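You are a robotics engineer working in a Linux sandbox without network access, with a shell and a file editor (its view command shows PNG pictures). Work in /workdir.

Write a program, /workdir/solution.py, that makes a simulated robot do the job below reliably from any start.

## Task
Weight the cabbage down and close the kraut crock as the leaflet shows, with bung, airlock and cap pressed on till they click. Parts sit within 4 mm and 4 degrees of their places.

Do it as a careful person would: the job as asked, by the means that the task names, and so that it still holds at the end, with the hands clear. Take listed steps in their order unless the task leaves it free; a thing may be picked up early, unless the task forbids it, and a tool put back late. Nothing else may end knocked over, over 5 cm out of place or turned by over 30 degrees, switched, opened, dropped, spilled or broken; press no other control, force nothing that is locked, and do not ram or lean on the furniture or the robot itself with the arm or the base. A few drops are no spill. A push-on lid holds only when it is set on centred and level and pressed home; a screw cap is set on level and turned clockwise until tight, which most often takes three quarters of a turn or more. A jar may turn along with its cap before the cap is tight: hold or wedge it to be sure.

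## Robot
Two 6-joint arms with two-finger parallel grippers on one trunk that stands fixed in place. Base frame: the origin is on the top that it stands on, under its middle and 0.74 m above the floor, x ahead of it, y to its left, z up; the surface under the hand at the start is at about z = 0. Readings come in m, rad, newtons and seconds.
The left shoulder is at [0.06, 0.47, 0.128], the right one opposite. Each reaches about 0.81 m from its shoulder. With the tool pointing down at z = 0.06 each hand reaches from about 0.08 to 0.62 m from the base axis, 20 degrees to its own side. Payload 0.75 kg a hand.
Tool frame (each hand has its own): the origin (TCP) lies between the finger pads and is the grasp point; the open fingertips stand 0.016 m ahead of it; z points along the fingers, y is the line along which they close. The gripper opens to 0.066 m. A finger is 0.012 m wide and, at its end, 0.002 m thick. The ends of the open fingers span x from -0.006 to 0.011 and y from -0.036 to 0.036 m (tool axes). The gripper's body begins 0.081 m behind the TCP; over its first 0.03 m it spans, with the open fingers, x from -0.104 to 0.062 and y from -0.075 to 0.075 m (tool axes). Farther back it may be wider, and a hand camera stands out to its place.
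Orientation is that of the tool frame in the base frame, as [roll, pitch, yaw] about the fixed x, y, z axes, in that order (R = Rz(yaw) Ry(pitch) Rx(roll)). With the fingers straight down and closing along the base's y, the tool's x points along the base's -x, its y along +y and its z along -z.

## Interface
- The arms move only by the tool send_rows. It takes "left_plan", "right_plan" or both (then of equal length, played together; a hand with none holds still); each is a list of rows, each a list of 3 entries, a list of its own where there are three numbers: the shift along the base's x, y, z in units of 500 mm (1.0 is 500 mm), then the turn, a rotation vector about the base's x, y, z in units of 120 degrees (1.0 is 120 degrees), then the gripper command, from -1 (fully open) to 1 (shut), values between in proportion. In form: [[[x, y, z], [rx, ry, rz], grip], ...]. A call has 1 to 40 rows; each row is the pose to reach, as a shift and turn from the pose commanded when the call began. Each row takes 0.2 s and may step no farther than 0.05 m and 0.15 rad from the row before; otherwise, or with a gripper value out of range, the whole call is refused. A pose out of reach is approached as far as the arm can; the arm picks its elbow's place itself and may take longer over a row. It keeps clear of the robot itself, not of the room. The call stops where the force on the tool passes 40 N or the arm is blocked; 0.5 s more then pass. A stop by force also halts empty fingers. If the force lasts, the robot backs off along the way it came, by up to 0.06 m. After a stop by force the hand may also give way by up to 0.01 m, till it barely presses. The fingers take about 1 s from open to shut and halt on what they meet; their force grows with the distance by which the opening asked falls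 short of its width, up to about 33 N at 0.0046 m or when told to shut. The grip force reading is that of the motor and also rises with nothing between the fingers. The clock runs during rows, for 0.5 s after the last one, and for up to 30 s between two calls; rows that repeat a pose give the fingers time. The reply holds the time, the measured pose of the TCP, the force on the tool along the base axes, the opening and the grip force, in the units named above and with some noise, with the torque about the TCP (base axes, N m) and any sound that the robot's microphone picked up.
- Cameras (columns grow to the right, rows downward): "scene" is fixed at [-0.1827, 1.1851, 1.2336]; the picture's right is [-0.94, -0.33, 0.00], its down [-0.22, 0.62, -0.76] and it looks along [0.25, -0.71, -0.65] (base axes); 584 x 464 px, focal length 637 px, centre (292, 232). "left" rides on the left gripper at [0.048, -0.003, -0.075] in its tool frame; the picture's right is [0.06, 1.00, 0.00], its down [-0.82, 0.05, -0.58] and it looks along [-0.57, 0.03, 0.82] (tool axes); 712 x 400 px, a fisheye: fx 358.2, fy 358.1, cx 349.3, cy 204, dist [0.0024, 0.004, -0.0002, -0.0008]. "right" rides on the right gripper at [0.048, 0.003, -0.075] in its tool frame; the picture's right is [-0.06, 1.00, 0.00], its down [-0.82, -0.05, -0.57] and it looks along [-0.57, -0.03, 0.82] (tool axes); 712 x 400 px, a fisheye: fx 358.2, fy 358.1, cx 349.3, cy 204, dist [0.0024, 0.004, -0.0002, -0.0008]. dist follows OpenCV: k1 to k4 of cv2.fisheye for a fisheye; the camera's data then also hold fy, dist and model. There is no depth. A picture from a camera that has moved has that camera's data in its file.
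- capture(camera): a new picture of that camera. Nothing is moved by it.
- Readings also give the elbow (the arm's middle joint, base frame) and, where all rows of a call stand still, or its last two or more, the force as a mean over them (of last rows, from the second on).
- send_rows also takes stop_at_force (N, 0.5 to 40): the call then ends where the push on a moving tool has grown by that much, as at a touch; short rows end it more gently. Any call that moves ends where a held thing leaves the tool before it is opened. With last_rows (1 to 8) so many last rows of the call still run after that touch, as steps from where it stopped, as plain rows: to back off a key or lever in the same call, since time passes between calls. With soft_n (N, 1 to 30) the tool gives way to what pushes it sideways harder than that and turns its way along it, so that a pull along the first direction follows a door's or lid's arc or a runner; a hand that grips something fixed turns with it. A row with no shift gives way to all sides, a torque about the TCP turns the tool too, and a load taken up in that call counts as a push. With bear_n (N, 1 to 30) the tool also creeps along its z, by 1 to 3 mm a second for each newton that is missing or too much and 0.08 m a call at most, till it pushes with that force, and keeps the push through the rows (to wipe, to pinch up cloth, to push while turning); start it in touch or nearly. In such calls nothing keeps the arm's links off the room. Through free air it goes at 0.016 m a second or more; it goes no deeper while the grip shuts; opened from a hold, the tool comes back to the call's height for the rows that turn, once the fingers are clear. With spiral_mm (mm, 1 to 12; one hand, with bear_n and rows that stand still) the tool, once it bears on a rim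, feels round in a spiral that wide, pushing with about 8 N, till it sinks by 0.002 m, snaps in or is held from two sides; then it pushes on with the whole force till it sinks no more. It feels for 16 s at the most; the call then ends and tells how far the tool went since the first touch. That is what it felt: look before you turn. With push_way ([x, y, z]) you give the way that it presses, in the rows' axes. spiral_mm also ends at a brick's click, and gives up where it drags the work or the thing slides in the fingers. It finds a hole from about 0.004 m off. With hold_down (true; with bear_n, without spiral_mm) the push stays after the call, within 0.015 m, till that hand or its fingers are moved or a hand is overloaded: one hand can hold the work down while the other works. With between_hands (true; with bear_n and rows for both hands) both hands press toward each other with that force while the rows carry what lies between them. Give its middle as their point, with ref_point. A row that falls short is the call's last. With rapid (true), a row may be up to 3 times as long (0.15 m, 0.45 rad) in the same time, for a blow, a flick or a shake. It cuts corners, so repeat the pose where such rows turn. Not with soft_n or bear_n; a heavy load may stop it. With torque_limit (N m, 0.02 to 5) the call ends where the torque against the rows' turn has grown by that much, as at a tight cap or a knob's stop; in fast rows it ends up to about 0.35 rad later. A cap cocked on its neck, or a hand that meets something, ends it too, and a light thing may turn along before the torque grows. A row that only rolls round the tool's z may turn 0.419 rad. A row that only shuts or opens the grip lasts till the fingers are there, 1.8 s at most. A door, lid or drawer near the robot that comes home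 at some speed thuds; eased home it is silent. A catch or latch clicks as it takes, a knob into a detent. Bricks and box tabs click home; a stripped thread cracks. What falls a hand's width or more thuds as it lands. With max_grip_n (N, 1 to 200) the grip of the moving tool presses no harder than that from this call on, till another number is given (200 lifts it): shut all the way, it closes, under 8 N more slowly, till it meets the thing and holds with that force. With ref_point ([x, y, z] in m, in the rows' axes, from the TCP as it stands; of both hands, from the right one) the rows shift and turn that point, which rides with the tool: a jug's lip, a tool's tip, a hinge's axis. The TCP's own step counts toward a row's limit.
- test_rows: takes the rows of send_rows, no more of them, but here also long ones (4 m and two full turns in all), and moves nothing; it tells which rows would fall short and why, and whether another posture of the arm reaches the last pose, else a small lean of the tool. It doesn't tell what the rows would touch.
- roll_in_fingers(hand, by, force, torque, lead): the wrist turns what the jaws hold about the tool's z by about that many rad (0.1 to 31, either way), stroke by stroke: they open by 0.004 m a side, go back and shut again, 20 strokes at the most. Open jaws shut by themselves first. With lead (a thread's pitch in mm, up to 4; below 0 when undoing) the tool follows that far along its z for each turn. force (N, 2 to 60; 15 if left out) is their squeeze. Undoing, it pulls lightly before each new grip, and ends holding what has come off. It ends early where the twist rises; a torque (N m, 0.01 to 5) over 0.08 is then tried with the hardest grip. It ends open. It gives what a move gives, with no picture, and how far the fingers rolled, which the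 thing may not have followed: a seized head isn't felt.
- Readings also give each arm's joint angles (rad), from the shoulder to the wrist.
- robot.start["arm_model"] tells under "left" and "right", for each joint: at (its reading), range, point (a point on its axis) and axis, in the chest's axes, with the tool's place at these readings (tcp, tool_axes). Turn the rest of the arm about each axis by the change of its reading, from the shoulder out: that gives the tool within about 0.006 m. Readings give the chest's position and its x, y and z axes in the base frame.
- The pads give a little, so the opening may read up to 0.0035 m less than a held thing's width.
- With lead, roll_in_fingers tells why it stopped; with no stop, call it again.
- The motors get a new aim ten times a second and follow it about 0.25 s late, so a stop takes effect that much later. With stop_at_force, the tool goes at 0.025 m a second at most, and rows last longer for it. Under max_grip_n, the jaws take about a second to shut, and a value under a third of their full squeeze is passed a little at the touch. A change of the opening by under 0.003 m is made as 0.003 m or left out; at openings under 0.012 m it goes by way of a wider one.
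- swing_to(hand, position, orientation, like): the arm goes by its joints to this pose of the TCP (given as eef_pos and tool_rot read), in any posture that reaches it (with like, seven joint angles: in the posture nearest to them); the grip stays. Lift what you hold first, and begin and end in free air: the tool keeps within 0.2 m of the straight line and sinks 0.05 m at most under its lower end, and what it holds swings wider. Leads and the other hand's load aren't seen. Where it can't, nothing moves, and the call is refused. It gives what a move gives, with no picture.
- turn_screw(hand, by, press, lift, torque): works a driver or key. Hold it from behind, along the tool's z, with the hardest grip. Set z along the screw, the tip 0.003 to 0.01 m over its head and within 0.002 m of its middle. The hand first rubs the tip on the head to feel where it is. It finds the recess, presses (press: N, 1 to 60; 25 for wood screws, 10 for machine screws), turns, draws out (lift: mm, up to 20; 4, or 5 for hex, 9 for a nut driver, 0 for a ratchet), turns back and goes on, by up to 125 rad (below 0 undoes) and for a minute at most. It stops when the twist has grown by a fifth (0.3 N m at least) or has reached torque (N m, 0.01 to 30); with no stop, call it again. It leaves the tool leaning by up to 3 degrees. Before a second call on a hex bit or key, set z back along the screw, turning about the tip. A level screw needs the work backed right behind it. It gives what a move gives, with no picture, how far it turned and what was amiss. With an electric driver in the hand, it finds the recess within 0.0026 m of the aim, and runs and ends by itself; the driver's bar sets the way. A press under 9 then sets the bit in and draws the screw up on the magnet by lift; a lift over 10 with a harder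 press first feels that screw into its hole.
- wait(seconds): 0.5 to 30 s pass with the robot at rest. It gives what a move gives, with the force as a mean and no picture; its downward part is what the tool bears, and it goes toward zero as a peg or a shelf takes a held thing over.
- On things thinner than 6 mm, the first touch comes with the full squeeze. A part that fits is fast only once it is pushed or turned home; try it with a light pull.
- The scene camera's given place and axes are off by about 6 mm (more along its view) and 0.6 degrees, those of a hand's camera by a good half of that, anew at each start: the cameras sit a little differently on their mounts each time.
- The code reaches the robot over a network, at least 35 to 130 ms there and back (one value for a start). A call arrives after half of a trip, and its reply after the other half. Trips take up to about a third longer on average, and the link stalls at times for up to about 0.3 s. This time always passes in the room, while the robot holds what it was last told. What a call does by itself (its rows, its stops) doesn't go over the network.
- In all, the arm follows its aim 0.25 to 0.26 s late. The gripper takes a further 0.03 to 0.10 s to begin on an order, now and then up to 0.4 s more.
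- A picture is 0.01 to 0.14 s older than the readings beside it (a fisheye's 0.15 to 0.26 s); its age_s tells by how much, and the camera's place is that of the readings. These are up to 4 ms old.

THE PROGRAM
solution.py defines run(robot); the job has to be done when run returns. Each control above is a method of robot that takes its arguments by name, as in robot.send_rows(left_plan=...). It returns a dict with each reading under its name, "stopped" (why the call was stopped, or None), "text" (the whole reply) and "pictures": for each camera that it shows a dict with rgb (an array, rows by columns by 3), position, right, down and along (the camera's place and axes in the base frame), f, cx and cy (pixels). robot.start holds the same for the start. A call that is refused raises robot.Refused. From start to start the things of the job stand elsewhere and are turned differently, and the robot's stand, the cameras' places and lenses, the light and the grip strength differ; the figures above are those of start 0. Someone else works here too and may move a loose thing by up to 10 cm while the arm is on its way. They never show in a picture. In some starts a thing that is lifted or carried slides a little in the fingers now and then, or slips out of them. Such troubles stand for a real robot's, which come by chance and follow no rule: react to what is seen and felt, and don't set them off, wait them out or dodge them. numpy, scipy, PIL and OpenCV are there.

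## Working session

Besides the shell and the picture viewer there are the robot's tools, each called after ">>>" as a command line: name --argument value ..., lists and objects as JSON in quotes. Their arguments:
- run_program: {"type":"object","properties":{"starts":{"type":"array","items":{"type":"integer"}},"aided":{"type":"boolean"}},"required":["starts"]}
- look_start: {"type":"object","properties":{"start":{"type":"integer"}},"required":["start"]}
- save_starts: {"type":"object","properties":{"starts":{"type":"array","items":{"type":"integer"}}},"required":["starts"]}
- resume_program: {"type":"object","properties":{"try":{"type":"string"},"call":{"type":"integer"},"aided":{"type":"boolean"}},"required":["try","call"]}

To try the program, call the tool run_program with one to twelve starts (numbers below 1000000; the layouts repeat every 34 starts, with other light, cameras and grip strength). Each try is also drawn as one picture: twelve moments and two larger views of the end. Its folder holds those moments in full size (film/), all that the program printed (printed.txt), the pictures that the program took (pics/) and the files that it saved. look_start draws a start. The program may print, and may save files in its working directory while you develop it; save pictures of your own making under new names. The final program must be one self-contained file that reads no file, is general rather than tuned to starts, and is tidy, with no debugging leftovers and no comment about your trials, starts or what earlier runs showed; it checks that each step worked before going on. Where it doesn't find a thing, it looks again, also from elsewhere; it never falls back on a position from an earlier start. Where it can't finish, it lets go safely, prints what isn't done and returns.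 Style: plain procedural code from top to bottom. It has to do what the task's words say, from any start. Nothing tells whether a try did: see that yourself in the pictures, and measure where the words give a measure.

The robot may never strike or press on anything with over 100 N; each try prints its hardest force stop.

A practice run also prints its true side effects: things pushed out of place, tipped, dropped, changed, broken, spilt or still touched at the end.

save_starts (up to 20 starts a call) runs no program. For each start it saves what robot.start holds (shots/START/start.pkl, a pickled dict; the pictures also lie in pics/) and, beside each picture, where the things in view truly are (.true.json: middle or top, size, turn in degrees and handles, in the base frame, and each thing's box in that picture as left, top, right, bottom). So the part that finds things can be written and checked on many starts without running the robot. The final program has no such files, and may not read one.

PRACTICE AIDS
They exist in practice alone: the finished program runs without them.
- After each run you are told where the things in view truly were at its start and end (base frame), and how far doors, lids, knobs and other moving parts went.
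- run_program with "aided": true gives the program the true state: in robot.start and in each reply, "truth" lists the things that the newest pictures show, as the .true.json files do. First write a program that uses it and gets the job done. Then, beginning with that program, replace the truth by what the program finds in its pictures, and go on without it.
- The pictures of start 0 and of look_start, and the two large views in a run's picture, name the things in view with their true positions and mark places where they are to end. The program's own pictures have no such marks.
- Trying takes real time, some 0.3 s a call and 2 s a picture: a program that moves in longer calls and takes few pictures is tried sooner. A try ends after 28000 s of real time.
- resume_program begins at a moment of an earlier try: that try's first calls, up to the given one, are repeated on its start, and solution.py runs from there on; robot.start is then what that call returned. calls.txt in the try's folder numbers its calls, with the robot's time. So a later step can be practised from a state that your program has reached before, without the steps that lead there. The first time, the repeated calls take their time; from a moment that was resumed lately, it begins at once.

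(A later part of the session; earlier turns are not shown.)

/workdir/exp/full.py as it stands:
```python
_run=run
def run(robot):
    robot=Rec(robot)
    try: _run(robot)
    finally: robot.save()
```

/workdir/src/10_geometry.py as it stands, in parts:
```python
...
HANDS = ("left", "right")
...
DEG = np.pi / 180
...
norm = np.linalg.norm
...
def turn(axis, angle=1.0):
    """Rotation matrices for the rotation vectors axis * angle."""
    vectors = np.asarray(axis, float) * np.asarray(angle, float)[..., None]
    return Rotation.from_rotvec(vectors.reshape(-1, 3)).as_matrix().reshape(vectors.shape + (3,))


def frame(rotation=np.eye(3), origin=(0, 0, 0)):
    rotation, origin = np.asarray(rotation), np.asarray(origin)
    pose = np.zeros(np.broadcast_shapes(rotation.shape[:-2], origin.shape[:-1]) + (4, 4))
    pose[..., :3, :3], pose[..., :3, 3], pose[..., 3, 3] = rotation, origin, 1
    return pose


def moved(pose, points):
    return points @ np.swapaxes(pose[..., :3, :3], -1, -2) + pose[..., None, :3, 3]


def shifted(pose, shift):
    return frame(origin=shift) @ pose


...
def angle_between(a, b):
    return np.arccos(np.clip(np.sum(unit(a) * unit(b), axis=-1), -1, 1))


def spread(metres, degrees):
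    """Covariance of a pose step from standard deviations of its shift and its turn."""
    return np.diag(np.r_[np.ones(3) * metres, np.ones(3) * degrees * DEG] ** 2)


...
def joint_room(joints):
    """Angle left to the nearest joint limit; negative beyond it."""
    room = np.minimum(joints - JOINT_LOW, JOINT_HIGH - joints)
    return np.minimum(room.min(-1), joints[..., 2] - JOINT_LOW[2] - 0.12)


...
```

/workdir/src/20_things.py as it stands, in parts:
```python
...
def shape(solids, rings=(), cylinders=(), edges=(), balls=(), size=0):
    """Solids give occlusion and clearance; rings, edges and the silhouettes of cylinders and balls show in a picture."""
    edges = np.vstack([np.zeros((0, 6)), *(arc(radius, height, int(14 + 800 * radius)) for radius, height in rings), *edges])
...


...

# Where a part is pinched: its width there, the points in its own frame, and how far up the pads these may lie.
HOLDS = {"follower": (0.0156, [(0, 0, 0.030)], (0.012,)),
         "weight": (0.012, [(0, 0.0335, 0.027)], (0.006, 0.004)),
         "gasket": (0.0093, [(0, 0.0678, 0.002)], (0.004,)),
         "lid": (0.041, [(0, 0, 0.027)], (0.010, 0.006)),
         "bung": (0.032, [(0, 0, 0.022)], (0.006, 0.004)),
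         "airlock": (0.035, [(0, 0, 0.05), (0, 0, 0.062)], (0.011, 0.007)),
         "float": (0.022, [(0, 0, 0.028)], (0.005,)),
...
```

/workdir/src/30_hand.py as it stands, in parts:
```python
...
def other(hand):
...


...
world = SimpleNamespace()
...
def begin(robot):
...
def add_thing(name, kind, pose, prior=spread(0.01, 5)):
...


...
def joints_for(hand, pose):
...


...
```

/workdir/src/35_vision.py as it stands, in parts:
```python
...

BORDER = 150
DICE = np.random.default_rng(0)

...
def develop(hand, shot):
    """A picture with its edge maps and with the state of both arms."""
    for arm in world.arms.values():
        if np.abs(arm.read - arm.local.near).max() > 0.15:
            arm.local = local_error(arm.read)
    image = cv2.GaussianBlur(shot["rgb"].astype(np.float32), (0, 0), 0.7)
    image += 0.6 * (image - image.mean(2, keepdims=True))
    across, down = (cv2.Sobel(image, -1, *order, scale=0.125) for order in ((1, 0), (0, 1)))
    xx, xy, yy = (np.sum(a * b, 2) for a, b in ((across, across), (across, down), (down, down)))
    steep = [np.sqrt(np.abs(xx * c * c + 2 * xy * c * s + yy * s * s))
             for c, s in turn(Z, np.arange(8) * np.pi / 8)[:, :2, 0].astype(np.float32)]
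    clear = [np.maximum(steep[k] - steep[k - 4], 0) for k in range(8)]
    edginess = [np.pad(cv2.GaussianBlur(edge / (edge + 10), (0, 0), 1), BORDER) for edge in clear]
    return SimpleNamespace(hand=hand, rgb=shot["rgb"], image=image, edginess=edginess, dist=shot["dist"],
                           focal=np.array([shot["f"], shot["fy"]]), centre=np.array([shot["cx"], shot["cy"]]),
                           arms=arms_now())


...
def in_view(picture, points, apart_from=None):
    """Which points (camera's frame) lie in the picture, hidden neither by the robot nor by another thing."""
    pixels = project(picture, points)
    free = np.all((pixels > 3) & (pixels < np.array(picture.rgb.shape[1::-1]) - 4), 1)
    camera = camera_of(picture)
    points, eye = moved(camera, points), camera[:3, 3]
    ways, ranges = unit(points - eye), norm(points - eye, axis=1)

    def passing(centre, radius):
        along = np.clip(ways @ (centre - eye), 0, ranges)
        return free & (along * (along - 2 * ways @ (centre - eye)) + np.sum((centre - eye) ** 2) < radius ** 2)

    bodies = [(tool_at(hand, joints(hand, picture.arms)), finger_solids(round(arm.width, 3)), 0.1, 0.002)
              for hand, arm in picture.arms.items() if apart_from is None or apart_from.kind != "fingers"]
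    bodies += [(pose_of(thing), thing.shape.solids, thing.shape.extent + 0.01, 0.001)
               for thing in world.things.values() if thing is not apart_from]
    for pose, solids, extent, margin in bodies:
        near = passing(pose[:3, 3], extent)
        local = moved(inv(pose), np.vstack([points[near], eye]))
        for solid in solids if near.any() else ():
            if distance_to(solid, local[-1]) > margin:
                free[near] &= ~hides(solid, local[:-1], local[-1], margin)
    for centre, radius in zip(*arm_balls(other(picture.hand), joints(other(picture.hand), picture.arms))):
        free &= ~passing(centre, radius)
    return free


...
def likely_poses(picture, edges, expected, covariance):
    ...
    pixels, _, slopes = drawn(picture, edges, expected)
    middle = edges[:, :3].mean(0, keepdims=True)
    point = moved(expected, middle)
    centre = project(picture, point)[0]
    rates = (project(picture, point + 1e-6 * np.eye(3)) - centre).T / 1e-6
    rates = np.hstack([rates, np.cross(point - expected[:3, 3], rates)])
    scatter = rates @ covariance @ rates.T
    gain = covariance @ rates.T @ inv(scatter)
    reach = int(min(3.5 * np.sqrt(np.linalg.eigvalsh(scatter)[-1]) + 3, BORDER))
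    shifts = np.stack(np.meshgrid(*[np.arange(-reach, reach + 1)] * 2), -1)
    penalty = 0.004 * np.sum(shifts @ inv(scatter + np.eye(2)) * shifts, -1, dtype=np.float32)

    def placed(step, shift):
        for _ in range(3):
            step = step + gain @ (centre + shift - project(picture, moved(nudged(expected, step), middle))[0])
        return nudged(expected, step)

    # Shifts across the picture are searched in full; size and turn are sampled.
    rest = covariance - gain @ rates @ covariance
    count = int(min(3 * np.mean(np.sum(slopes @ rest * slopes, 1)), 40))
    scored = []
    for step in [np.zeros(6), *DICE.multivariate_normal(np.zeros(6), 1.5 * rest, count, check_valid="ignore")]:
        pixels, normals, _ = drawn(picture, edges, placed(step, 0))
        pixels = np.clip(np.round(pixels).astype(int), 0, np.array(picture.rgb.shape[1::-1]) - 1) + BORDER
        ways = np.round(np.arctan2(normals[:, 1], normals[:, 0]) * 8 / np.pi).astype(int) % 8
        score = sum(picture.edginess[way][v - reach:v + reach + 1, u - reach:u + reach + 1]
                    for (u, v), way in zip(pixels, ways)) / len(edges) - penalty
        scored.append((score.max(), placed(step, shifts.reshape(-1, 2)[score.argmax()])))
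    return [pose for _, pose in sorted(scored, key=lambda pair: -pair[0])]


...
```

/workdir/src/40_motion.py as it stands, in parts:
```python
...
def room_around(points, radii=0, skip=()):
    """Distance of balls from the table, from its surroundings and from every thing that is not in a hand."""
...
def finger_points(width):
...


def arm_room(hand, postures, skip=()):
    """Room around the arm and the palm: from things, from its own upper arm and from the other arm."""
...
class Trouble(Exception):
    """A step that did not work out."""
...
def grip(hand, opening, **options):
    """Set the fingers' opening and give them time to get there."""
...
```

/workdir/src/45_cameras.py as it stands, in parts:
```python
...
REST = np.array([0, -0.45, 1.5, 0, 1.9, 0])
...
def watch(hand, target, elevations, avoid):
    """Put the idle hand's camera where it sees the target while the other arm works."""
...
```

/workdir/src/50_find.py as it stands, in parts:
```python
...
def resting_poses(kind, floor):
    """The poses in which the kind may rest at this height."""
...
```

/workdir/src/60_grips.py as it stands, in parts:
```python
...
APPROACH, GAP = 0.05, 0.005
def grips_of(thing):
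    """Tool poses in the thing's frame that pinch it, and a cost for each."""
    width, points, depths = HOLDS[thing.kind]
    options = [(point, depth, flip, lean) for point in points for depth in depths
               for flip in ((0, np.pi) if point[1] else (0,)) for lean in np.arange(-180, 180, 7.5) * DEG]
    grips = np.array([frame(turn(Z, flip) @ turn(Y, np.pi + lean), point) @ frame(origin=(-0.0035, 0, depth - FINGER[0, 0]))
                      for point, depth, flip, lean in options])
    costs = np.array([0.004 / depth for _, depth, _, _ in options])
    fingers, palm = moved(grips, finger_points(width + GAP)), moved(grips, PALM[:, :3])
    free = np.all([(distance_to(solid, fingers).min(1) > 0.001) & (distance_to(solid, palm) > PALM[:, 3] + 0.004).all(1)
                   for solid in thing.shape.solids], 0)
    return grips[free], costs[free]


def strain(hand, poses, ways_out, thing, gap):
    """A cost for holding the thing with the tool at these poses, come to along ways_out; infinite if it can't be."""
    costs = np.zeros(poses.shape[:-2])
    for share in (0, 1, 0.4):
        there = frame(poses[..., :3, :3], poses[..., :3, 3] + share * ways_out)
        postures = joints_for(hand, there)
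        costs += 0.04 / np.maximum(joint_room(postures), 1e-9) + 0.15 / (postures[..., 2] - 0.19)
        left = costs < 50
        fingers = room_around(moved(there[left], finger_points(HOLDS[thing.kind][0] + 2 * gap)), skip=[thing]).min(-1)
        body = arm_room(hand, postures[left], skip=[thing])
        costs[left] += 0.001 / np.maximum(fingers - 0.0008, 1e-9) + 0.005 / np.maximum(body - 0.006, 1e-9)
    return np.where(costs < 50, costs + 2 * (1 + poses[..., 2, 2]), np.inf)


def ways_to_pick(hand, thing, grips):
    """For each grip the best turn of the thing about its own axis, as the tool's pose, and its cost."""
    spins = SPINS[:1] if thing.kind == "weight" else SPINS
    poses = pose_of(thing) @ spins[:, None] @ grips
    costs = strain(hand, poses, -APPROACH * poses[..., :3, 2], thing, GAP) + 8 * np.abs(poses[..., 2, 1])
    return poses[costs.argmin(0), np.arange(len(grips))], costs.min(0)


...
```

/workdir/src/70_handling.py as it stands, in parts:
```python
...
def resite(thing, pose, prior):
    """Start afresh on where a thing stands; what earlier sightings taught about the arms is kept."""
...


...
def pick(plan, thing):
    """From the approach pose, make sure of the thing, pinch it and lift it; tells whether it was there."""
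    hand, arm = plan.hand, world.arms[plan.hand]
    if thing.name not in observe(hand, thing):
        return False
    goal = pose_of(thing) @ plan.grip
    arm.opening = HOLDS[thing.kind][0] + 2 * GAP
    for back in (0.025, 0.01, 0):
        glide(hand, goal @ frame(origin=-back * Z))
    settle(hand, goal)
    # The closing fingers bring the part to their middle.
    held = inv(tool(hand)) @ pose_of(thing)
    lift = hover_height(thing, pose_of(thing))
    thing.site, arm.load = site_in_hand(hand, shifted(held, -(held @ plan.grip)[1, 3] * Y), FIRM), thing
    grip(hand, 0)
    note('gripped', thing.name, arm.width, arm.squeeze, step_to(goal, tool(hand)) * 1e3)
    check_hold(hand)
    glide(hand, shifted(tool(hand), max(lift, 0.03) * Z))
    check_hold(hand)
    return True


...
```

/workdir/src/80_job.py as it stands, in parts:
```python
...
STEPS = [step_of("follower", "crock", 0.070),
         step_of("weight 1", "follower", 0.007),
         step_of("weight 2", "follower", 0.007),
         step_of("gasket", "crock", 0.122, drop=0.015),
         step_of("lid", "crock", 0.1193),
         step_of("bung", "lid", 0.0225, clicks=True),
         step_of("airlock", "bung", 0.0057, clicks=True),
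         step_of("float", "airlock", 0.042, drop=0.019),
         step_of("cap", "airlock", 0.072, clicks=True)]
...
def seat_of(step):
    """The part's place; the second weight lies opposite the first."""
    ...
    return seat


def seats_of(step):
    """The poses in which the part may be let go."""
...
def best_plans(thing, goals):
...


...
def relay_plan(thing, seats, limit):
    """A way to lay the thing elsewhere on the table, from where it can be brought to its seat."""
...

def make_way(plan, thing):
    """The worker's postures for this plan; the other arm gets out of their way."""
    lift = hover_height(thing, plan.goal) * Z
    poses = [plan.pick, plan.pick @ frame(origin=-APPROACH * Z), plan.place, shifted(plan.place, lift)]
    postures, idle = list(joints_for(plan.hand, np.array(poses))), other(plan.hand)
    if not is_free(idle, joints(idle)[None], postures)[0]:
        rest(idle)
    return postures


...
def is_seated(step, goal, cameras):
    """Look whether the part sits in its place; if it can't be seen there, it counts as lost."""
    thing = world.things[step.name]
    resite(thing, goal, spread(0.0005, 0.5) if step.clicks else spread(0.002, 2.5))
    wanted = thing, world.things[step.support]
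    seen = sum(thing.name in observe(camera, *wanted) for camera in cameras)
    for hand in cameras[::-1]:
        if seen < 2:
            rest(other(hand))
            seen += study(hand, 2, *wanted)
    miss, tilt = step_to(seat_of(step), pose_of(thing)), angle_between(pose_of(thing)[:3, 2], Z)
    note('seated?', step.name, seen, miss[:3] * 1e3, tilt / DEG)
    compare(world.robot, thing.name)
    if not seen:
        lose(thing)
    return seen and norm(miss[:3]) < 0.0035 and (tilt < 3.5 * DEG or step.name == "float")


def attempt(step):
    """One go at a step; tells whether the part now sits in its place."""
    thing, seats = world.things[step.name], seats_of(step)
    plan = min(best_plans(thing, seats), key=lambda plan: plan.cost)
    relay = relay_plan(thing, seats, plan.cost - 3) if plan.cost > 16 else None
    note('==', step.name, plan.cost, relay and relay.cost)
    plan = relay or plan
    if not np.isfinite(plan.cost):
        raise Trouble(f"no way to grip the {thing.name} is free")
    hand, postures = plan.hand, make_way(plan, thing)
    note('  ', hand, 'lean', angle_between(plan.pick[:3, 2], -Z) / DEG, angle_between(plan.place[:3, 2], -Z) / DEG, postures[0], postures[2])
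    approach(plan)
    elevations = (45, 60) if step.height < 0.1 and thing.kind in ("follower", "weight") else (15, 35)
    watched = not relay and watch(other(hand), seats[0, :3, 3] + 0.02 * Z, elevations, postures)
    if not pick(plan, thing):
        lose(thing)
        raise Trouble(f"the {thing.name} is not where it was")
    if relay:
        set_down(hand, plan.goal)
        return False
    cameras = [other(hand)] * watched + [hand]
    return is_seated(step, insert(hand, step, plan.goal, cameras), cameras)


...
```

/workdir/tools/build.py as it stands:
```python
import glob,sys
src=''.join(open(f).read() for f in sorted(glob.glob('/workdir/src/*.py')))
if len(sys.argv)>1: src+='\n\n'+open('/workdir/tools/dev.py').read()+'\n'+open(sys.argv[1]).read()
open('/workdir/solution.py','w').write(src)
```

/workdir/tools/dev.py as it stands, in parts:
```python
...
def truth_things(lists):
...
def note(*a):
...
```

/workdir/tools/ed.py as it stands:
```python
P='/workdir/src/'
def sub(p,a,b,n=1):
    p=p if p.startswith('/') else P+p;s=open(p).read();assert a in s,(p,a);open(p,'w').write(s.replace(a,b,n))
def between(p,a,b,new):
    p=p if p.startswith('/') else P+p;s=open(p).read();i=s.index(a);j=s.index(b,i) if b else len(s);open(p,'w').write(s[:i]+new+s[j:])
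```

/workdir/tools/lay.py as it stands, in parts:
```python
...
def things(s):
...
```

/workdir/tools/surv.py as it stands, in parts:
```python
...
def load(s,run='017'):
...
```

View /workdir/view/m.jpg

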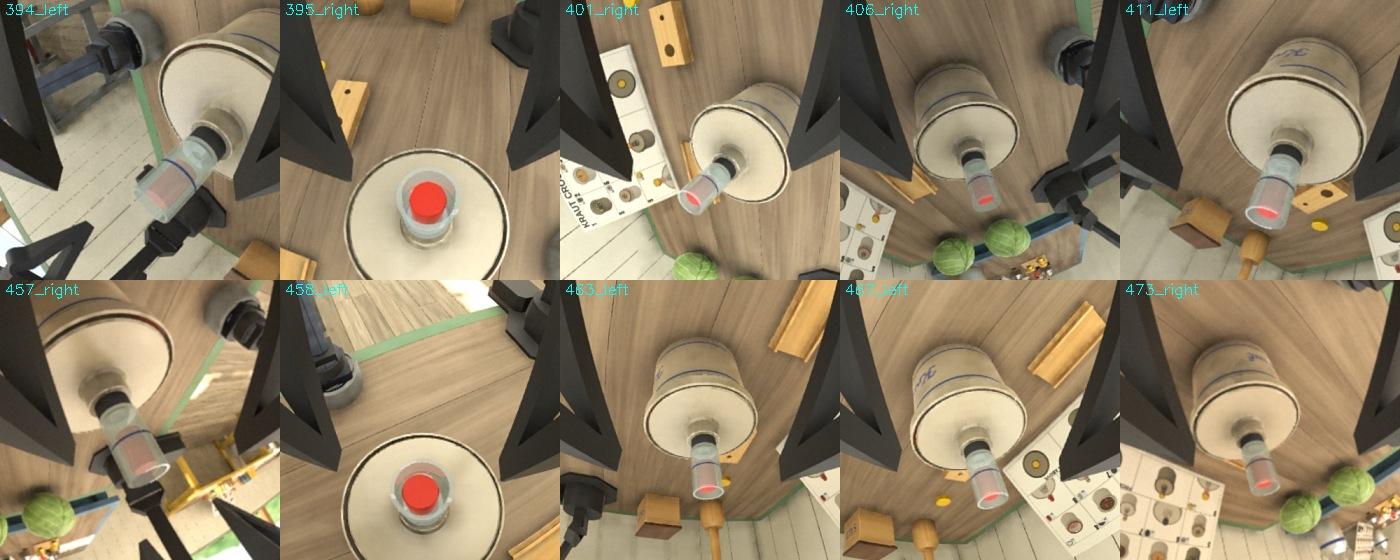

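```bash
cd /workdir; export OMP_NUM_THREADS=1 OPENBLAS_NUM_THREADS=1
python - <<'E'
exec(open('/workdir/tools/ed.py').read())
sub('35_vision.py','for thing in world.things.values() if thing is not apart_from]','for thing in world.things.values() if thing is not apart_from and thing.kind != "airlock"]')
sub('35_vision.py','hidden neither by the robot nor by another thing.','hidden neither by the robot nor by another opaque thing.')
sub('35_vision.py','BORDER = 150\n','')
sub('35_vision.py','edginess = [np.pad(cv2.GaussianBlur(edge / (edge + 10), (0, 0), 1), BORDER) for edge in clear]','edginess = np.array([255 * cv2.GaussianBlur(edge / (edge + 10), (0, 0), 1) for edge in clear]).astype(np.uint8)')
sub('35_vision.py','+ 3, BORDER))','+ 3, 150))')
sub('35_vision.py','    scored = []\n','    edginess, scored = np.pad(picture.edginess, ((0, 0), (reach, reach), (reach, reach))), []\n')
sub('35_vision.py','- 1) + BORDER','- 1)')
sub('35_vision.py','''        score = sum(picture.edginess[way][v - reach:v + reach + 1, u - reach:u + reach + 1]
                    for (u, v), way in zip(pixels, ways)) / len(edges) - penalty''','''        patches = [edginess[way, v:v + 2 * reach + 1, u:u + 2 * reach + 1] for (u, v), way in zip(pixels, ways)]
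        score = np.mean(patches, 0, dtype=np.float32) / 255 - penalty''')
between('60_grips.py','def strain','def ways_to_pick','''def finger_room(poses, thing, gap):
    return room_around(moved(poses, finger_points(HOLDS[thing.kind][0] + 2 * gap)), skip=[thing]).min(-1)


def strain(hand, poses, ways_out, thing, gap):
    """A cost for holding the thing with the tool at these poses, come to along ways_out; infinite if it can't be."""
    costs = np.zeros(poses.shape[:-2])
    for share in (0, 1, 0.4, 0.15):
        there = frame(poses[..., :3, :3], poses[..., :3, 3] + share * ways_out)
        postures = joints_for(hand, there)
        costs += 0.03 / np.maximum(joint_room(postures), 1e-9) + 0.11 / (postures[..., 2] - 0.19)
        left = costs < 50
        costs[left] += (0.0004 / np.maximum(finger_room(there[left], thing, 0.0005) - 0.0005, 1e-9)
                        + 0.0004 / np.maximum(finger_room(there[left], thing, gap) - 0.0008, 0.0002)
                        + 0.004 / np.maximum(arm_room(hand, postures[left], skip=[thing]) - 0.006, 1e-9))
    return np.where(costs < 50, costs + 2 * (1 + poses[..., 2, 2]), np.inf)


''')
sub('20_things.py','[(0, 0, 0.05), (0, 0, 0.062)], (0.011, 0.007)','[(0, 0, z) for z in (0.038, 0.05, 0.062, 0.073)], (0.011, 0.007)')
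sub('60_grips.py','''    costs = np.array([0.004 / depth for _, depth, _, _ in options])''','''    costs = np.array([0.004 / depth + 80 * norm(point - np.mean(points, 0)) for point, depth, _, _ in options])''')
sub('70_handling.py','''    arm.opening = HOLDS[thing.kind][0] + 2 * GAP
''','''    way = goal @ frame(origin=-np.linspace(0, 0.02, 5)[:, None] * Z)
    gap = max((GAP, 0.0035, 0.002, 0.001), key=lambda gap: min(finger_room(way, thing, gap).min(), 0.002) + 0.5 * gap)
    arm.opening = HOLDS[thing.kind][0] + 2 * gap
''')
between('80_job.py','''    thing, seats = world.things[step.name], seats_of(step)''','''    hand, postures = plan.hand''','''    thing = world.things[step.name]
    plan, relay = choose_plan(thing, seats_of(step))
''')
sub('80_job.py','def make_way','''def choose_plan(thing, seats):
    """The best move for the thing, and whether this only lays it ready for another grip."""
    plan = min(best_plans(thing, seats), key=lambda plan: plan.cost)
    relay = relay_plan(thing, seats, plan.cost - 3) if plan.cost > 16 else None
    note('==', thing.name, plan.cost, relay and relay.cost)
    if not np.isfinite((relay or plan).cost):
        raise Trouble(f"no way to grip the {thing.name} is free")
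    return relay or plan, relay is not None


def make_way''')
sub('80_job.py','watch(other(hand), seats[0, :3, 3] + 0.02 * Z','watch(other(hand), plan.goal[:3, 3] + 0.02 * Z')
sub('80_job.py','0.042, drop=0.019','0.042, drop=0.024')
E
cat > tools/plan1.py <<'E'
exec(open('/workdir/tools/lib.py').read())
import json,time,sys
def all_truths():
    f='/tmp/truths.pkl'
    if os.path.exists(f): return pickle.load(open(f,'rb'))
    D={s:truth_things([json.load(open(f))['things'] for f in glob.glob(f'/workdir/shots/{s}/pics/*.true.json')]) for s in range(34)}
    for r in glob.glob('/workdir/runs/01[67]_start*/rec.pkl'):
        D[int(r.split('start')[1].split('/')[0])%34]=truth_things([x['truth'] for _,_,x,_ in pickle.load(open(r,'rb')) if 'truth' in x])
    pickle.dump(D,open(f,'wb'));return D
def layout(s):
    begin(SimpleNamespace(start=pickle.load(open(f'/workdir/shots/{s}/start.pkl','rb'))));world.headroom=0
    for n,(k,T) in all_truths()[s].items():
        if k=='bung' and s==30: T=frame(turn(Y,np.pi),T[:3,3]+0.0278*Z)
        if k=='bung' and s==29: T=shifted(frame(turn(Z,-114*DEG))@[p for p in resting_poses('bung',0) if abs(p[2,2]-np.cos(70*DEG))<.01][0],T[:3,3])
        add_thing(n[:-1]+' '+n[-1] if n[-1] in '12' else n,k,T)
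    for h in HANDS: world.arms[h].read=REST.copy()
    return world.things
if __name__=='__main__':
  for s in eval(sys.argv[1]):
    T=layout(s);o=f'{s:2d} ';t0=time.time()
    for step in STEPS:
        n=step.name
        if n in T and 'weight 2' in T:
            t=T[n];o+=n[:3]+' '
            for k in range(4):
                try: p,relay=choose_plan(t,seats_of(step))
                except Trouble: o+='FAIL ';resite(t,seat_of(step),spread(.001,1));break
                o+=f"{p.hand[0]}{p.cost:.0f}/{angle_between(p.pick[:3,2],-Z)/DEG:.0f}/{angle_between(p.place[:3,2],-Z)/DEG:.0f}{'R' if relay else ''} "
                resite(t,shifted(p.goal,-step.drop*Z*(not relay)),spread(.001,1))
                if not relay: break
        else: o+=n[:3]+' --- ';add_thing(n,n.rstrip(' 12'),seat_of(step))
    print(o,round(time.time()-t0),flush=True)
E
(python tools/plan1.py "range(0,17)" > /tmp/d1.txt 2>&1 &) ; python tools/plan1.py "range(17,34)" > /tmp/d2.txt 2>&1; sleep 30; cat /tmp/d1.txt /tmp/d2.txt
```

```text
 0 fol l3/23/23 wei l3/15/15 wei l4/23/23 gas l4/8/8 lid r2/0/0 bun r4/0/0 air r7/0/90 flo r3/15/15 cap r3/0/0  7
 1 fol l2/8/8 wei l3/8/8 wei l3/0/0 gas l3/0/0 lid r2/8/8 bun r3/8/8 air r4/38/53 flo r3/23/23 cap r4/8/8  8
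 2 fol l2/8/8 wei l3/8/8 wei l3/8/8 gas l3/0/0 lid r2/8/8 bun l4/15/15 air r5/15/75 flo r3/23/23 cap r4/15/15  9
 3 fol l2/8/8 wei l3/8/8 wei l3/8/8 gas l3/0/0 lid r2/8/8 bun r3/8/8 air r4/30/60 flo r3/23/23 cap r4/15/15  9
 4 fol l3/15/15 wei l3/15/15 wei l3/8/8 gas l3/0/0 lid r2/15/15 bun r4/8/8 air r6/23/68 flo r3/15/15 cap r3/0/0  8
 5 fol r2/8/8 wei l6/30/30 wei l4/23/23 gas r4/8/8 lid r2/8/8 bun r3/0/0 air r4/23/68 flo r3/15/15 cap r3/0/0  9
 6 fol l2/8/8 wei l2/0/0 wei l3/8/8 gas l3/0/0 lid r2/15/15 bun r3/15/15 air l5/38/53 flo r3/30/30 cap r4/23/23  9
 7 fol l2/8/8 wei l3/8/8 wei l3/0/0 gas l3/0/0 lid r2/8/8 bun r3/8/8 air r5/15/75 flo r3/15/15 cap r4/15/15  8
 8 fol l2/8/8 wei l3/8/8 wei l3/8/8 gas l3/0/0 lid r2/8/8 bun r4/8/8 air r7/8/83 flo r3/15/15 cap r4/8/8  8
 9 fol l2/8/8 wei l3/8/8 wei l3/0/0 gas l3/0/0 lid r2/8/8 bun r3/8/8 air l5/38/53 flo r3/15/15 cap r4/8/8  9
10 fol l2/0/0 wei l3/0/0 wei l3/0/0 gas l3/0/0 lid r2/8/8 bun r3/8/8 air r5/15/75 flo r3/23/23 cap r4/23/23  8
11 fol l2/8/8 wei l3/15/15 wei l3/0/0 gas l3/0/0 lid r2/8/8 bun l4/23/23 air r4/23/68 flo r3/30/30 cap r4/8/8  9
12 fol l2/8/8 wei l3/15/15 wei l3/0/0 gas l3/0/0 lid r2/15/15 bun r3/8/8 air r6/8/83 flo r3/23/23 cap r4/8/8  8
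13 fol l2/8/8 wei l3/0/0 wei l3/8/8 gas l3/0/0 lid r2/15/15 bun r3/8/8 air r5/15/75 flo r3/23/23 cap r4/8/8  8
14 fol r3/8/8 wei l4/23/23 wei l4/23/23 gas l4/15/15 lid r2/8/8 bun r3/8/8 air r5/23/68 flo r3/8/8 cap r3/0/0  9
15 fol l2/8/8 wei l3/8/8 wei l3/0/0 gas l3/0/0 lid r2/15/15 bun r4/23/23 air r8/0/90 flo r3/23/23 cap r4/15/15  8
16 fol l2/0/0 wei l3/8/8 wei l3/0/0 gas l3/0/0 lid r2/8/8 bun r3/8/8 air r7/15/75 flo r3/15/15 cap r4/15/15  8
17 fol l2/8/8 wei l3/8/8 wei l3/8/8 gas l3/0/0 lid r2/8/8 bun r3/8/8 air r6/23/68 flo r3/23/23 cap r4/8/8  8
18 fol r3/0/0 wei l3/15/15 wei l3/15/15 gas r4/0/0 lid r2/15/15 bun r3/0/0 air r4/23/68 flo r3/8/8 cap r3/0/0  8
19 fol l2/8/8 wei l3/8/8 wei l3/8/8 gas l4/0/0 lid r2/15/15 bun r3/8/8 air r11/21/75 flo r3/23/23 cap r4/15/15  7
20 fol r2/8/8 wei l4/23/23 wei l4/23/23 gas l4/8/8 lid r2/8/8 bun r4/8/8 air r4/23/68 flo r3/8/8 cap r4/8/8  8
21 fol l2/15/15 wei l3/8/8 wei l3/15/15 gas l3/0/0 lid r2/8/8 bun r3/0/0 air r6/0/90 flo r3/8/8 cap r3/0/0  8
22 fol l2/15/15 wei l4/15/15 wei l3/8/8 gas l3/0/0 lid r2/8/8 bun r4/15/15 air r4/23/68 flo r3/15/15 cap r4/8/8  8
23 fol l2/8/8 wei l3/8/8 wei l3/0/0 gas l3/0/0 lid r2/8/8 bun r3/8/8 air r5/23/68 flo r3/23/23 cap r4/8/8  9
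24 fol l2/8/8 wei l3/8/8 wei l3/8/8 gas l3/0/0 lid r2/8/8 bun r3/0/0 air r6/15/75 flo r3/15/15 cap r3/8/8  8
25 fol l2/8/8 wei l4/8/8 wei l3/8/8 gas l3/0/0 lid r2/8/8 bun r3/8/8 air r4/30/60 flo r3/23/23 cap r4/8/8  9
26 fol r3/8/8 wei l3/15/15 wei l4/23/23 gas l4/8/8 lid r2/8/8 bun r3/0/0 air r4/38/53 flo r3/8/8 cap r4/8/8  9
27 fol l3/15/15 wei l3/8/8 wei l3/15/15 gas l3/0/0 lid r2/8/8 bun r3/8/8 air r5/15/75 flo r3/15/15 cap r4/8/8  8
28 fol l2/0/0 wei l2/0/0 wei l3/0/0 gas l3/0/0 lid l3/23/23 bun r4/23/23 air r5/23/68 flo r4/38/38 cap l5/15/15  8
29 fol l2/15/15 wei l3/8/8 wei l5/23/23 gas l3/0/0 lid r2/8/8 bun r5/3/68 air r8/0/90 flo r3/23/23 cap r4/8/8  7
30 fol l2/8/8 wei l3/8/8 wei l3/0/0 gas l3/0/0 lid r2/8/8 bun FAIL air r7/8/83 flo r3/23/23 cap r4/15/15  8
31 fol r2/0/0 wei l4/23/23 wei l5/23/23 gas l4/15/15 lid r2/8/8 bun r3/8/8 air r5/30/60 flo r3/15/15 cap r3/0/0  8
32 fol l2/8/8 wei l3/8/8 wei l3/8/8 gas l3/0/0 lid r2/8/8 bun l4/23/23 air r4/30/60 flo r3/23/23 cap r4/15/15  8
33 fol r2/0/0 wei l4/23/23 wei l5/23/23 gas r3/8/8 lid r2/15/15 bun r3/0/0 air r6/8/83 flo r2/8/8 cap r4/8/8  8
```

```bash
cd /workdir; export OMP_NUM_THREADS=1 OPENBLAS_NUM_THREADS=1
python - <<'E'
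exec(open('/workdir/tools/ed.py').read())
sub('20_things.py','[(0, 0, 0.022)], (0.006, 0.004)','[(0, 0, 0.022), (0, 0, 0.018)], (0.006, 0.004)')
sub('60_grips.py','80 * norm(point - np.mean(points, 0))','80 * norm(np.subtract(point, points[0]))')
sub('20_things.py','for z in (0.038, 0.05, 0.062, 0.073)]','for z in (0.055, 0.046, 0.038, 0.064, 0.073)]')
sub('20_things.py','# Where a part is pinched: its width there, the points in its own frame, and how far up the pads these may lie.','# Where a part is pinched: its width there, the points in its frame (best first), and how far up the pads these may lie.')
E
python tools/plan1.py "[30,30,29,4,19]"; python tools/build.py exp/full.py
cat > tools/mem.sh <<'E'
while true; do echo $(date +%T) $(free -m | awk '/Mem/{print $3}') $(ps -eo rss,cmd --sort=-rss | awk 'NR>1 && NR<14 && $1>100000{printf "%d ",$1/1024}'); sleep 20; done >> /tmp/mem.log
E
nohup setsid bash tools/mem.sh >/dev/null 2>&1 &
```

```text
30 fol l2/8/8 wei l3/8/8 wei l3/0/0 gas l3/0/0 lid r2/8/8 bun r7/38/53R r5/23/68 air r7/8/83 flo r3/23/23 cap r4/15/15  25
30 fol l2/8/8 wei l3/8/8 wei l3/0/0 gas l3/0/0 lid r2/8/8 bun r7/38/53R r5/23/68 air r7/8/83 flo r3/23/23 cap r4/15/15  34
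29 fol l2/15/15 wei l3/8/8 wei l5/23/23 gas l3/0/0 lid r2/8/8 bun r5/3/68 air r8/0/90 flo r3/23/23 cap r4/8/8  8
 4 fol l3/15/15 wei l3/15/15 wei l3/8/8 gas l3/0/0 lid r2/15/15 bun r4/8/8 air r6/23/68 flo r3/15/15 cap r3/0/0  11
19 fol l2/8/8 wei l3/8/8 wei l3/8/8 gas l4/0/0 lid r2/15/15 bun r3/8/8 air r11/33/60 flo r3/23/23 cap r4/15/15  9
```

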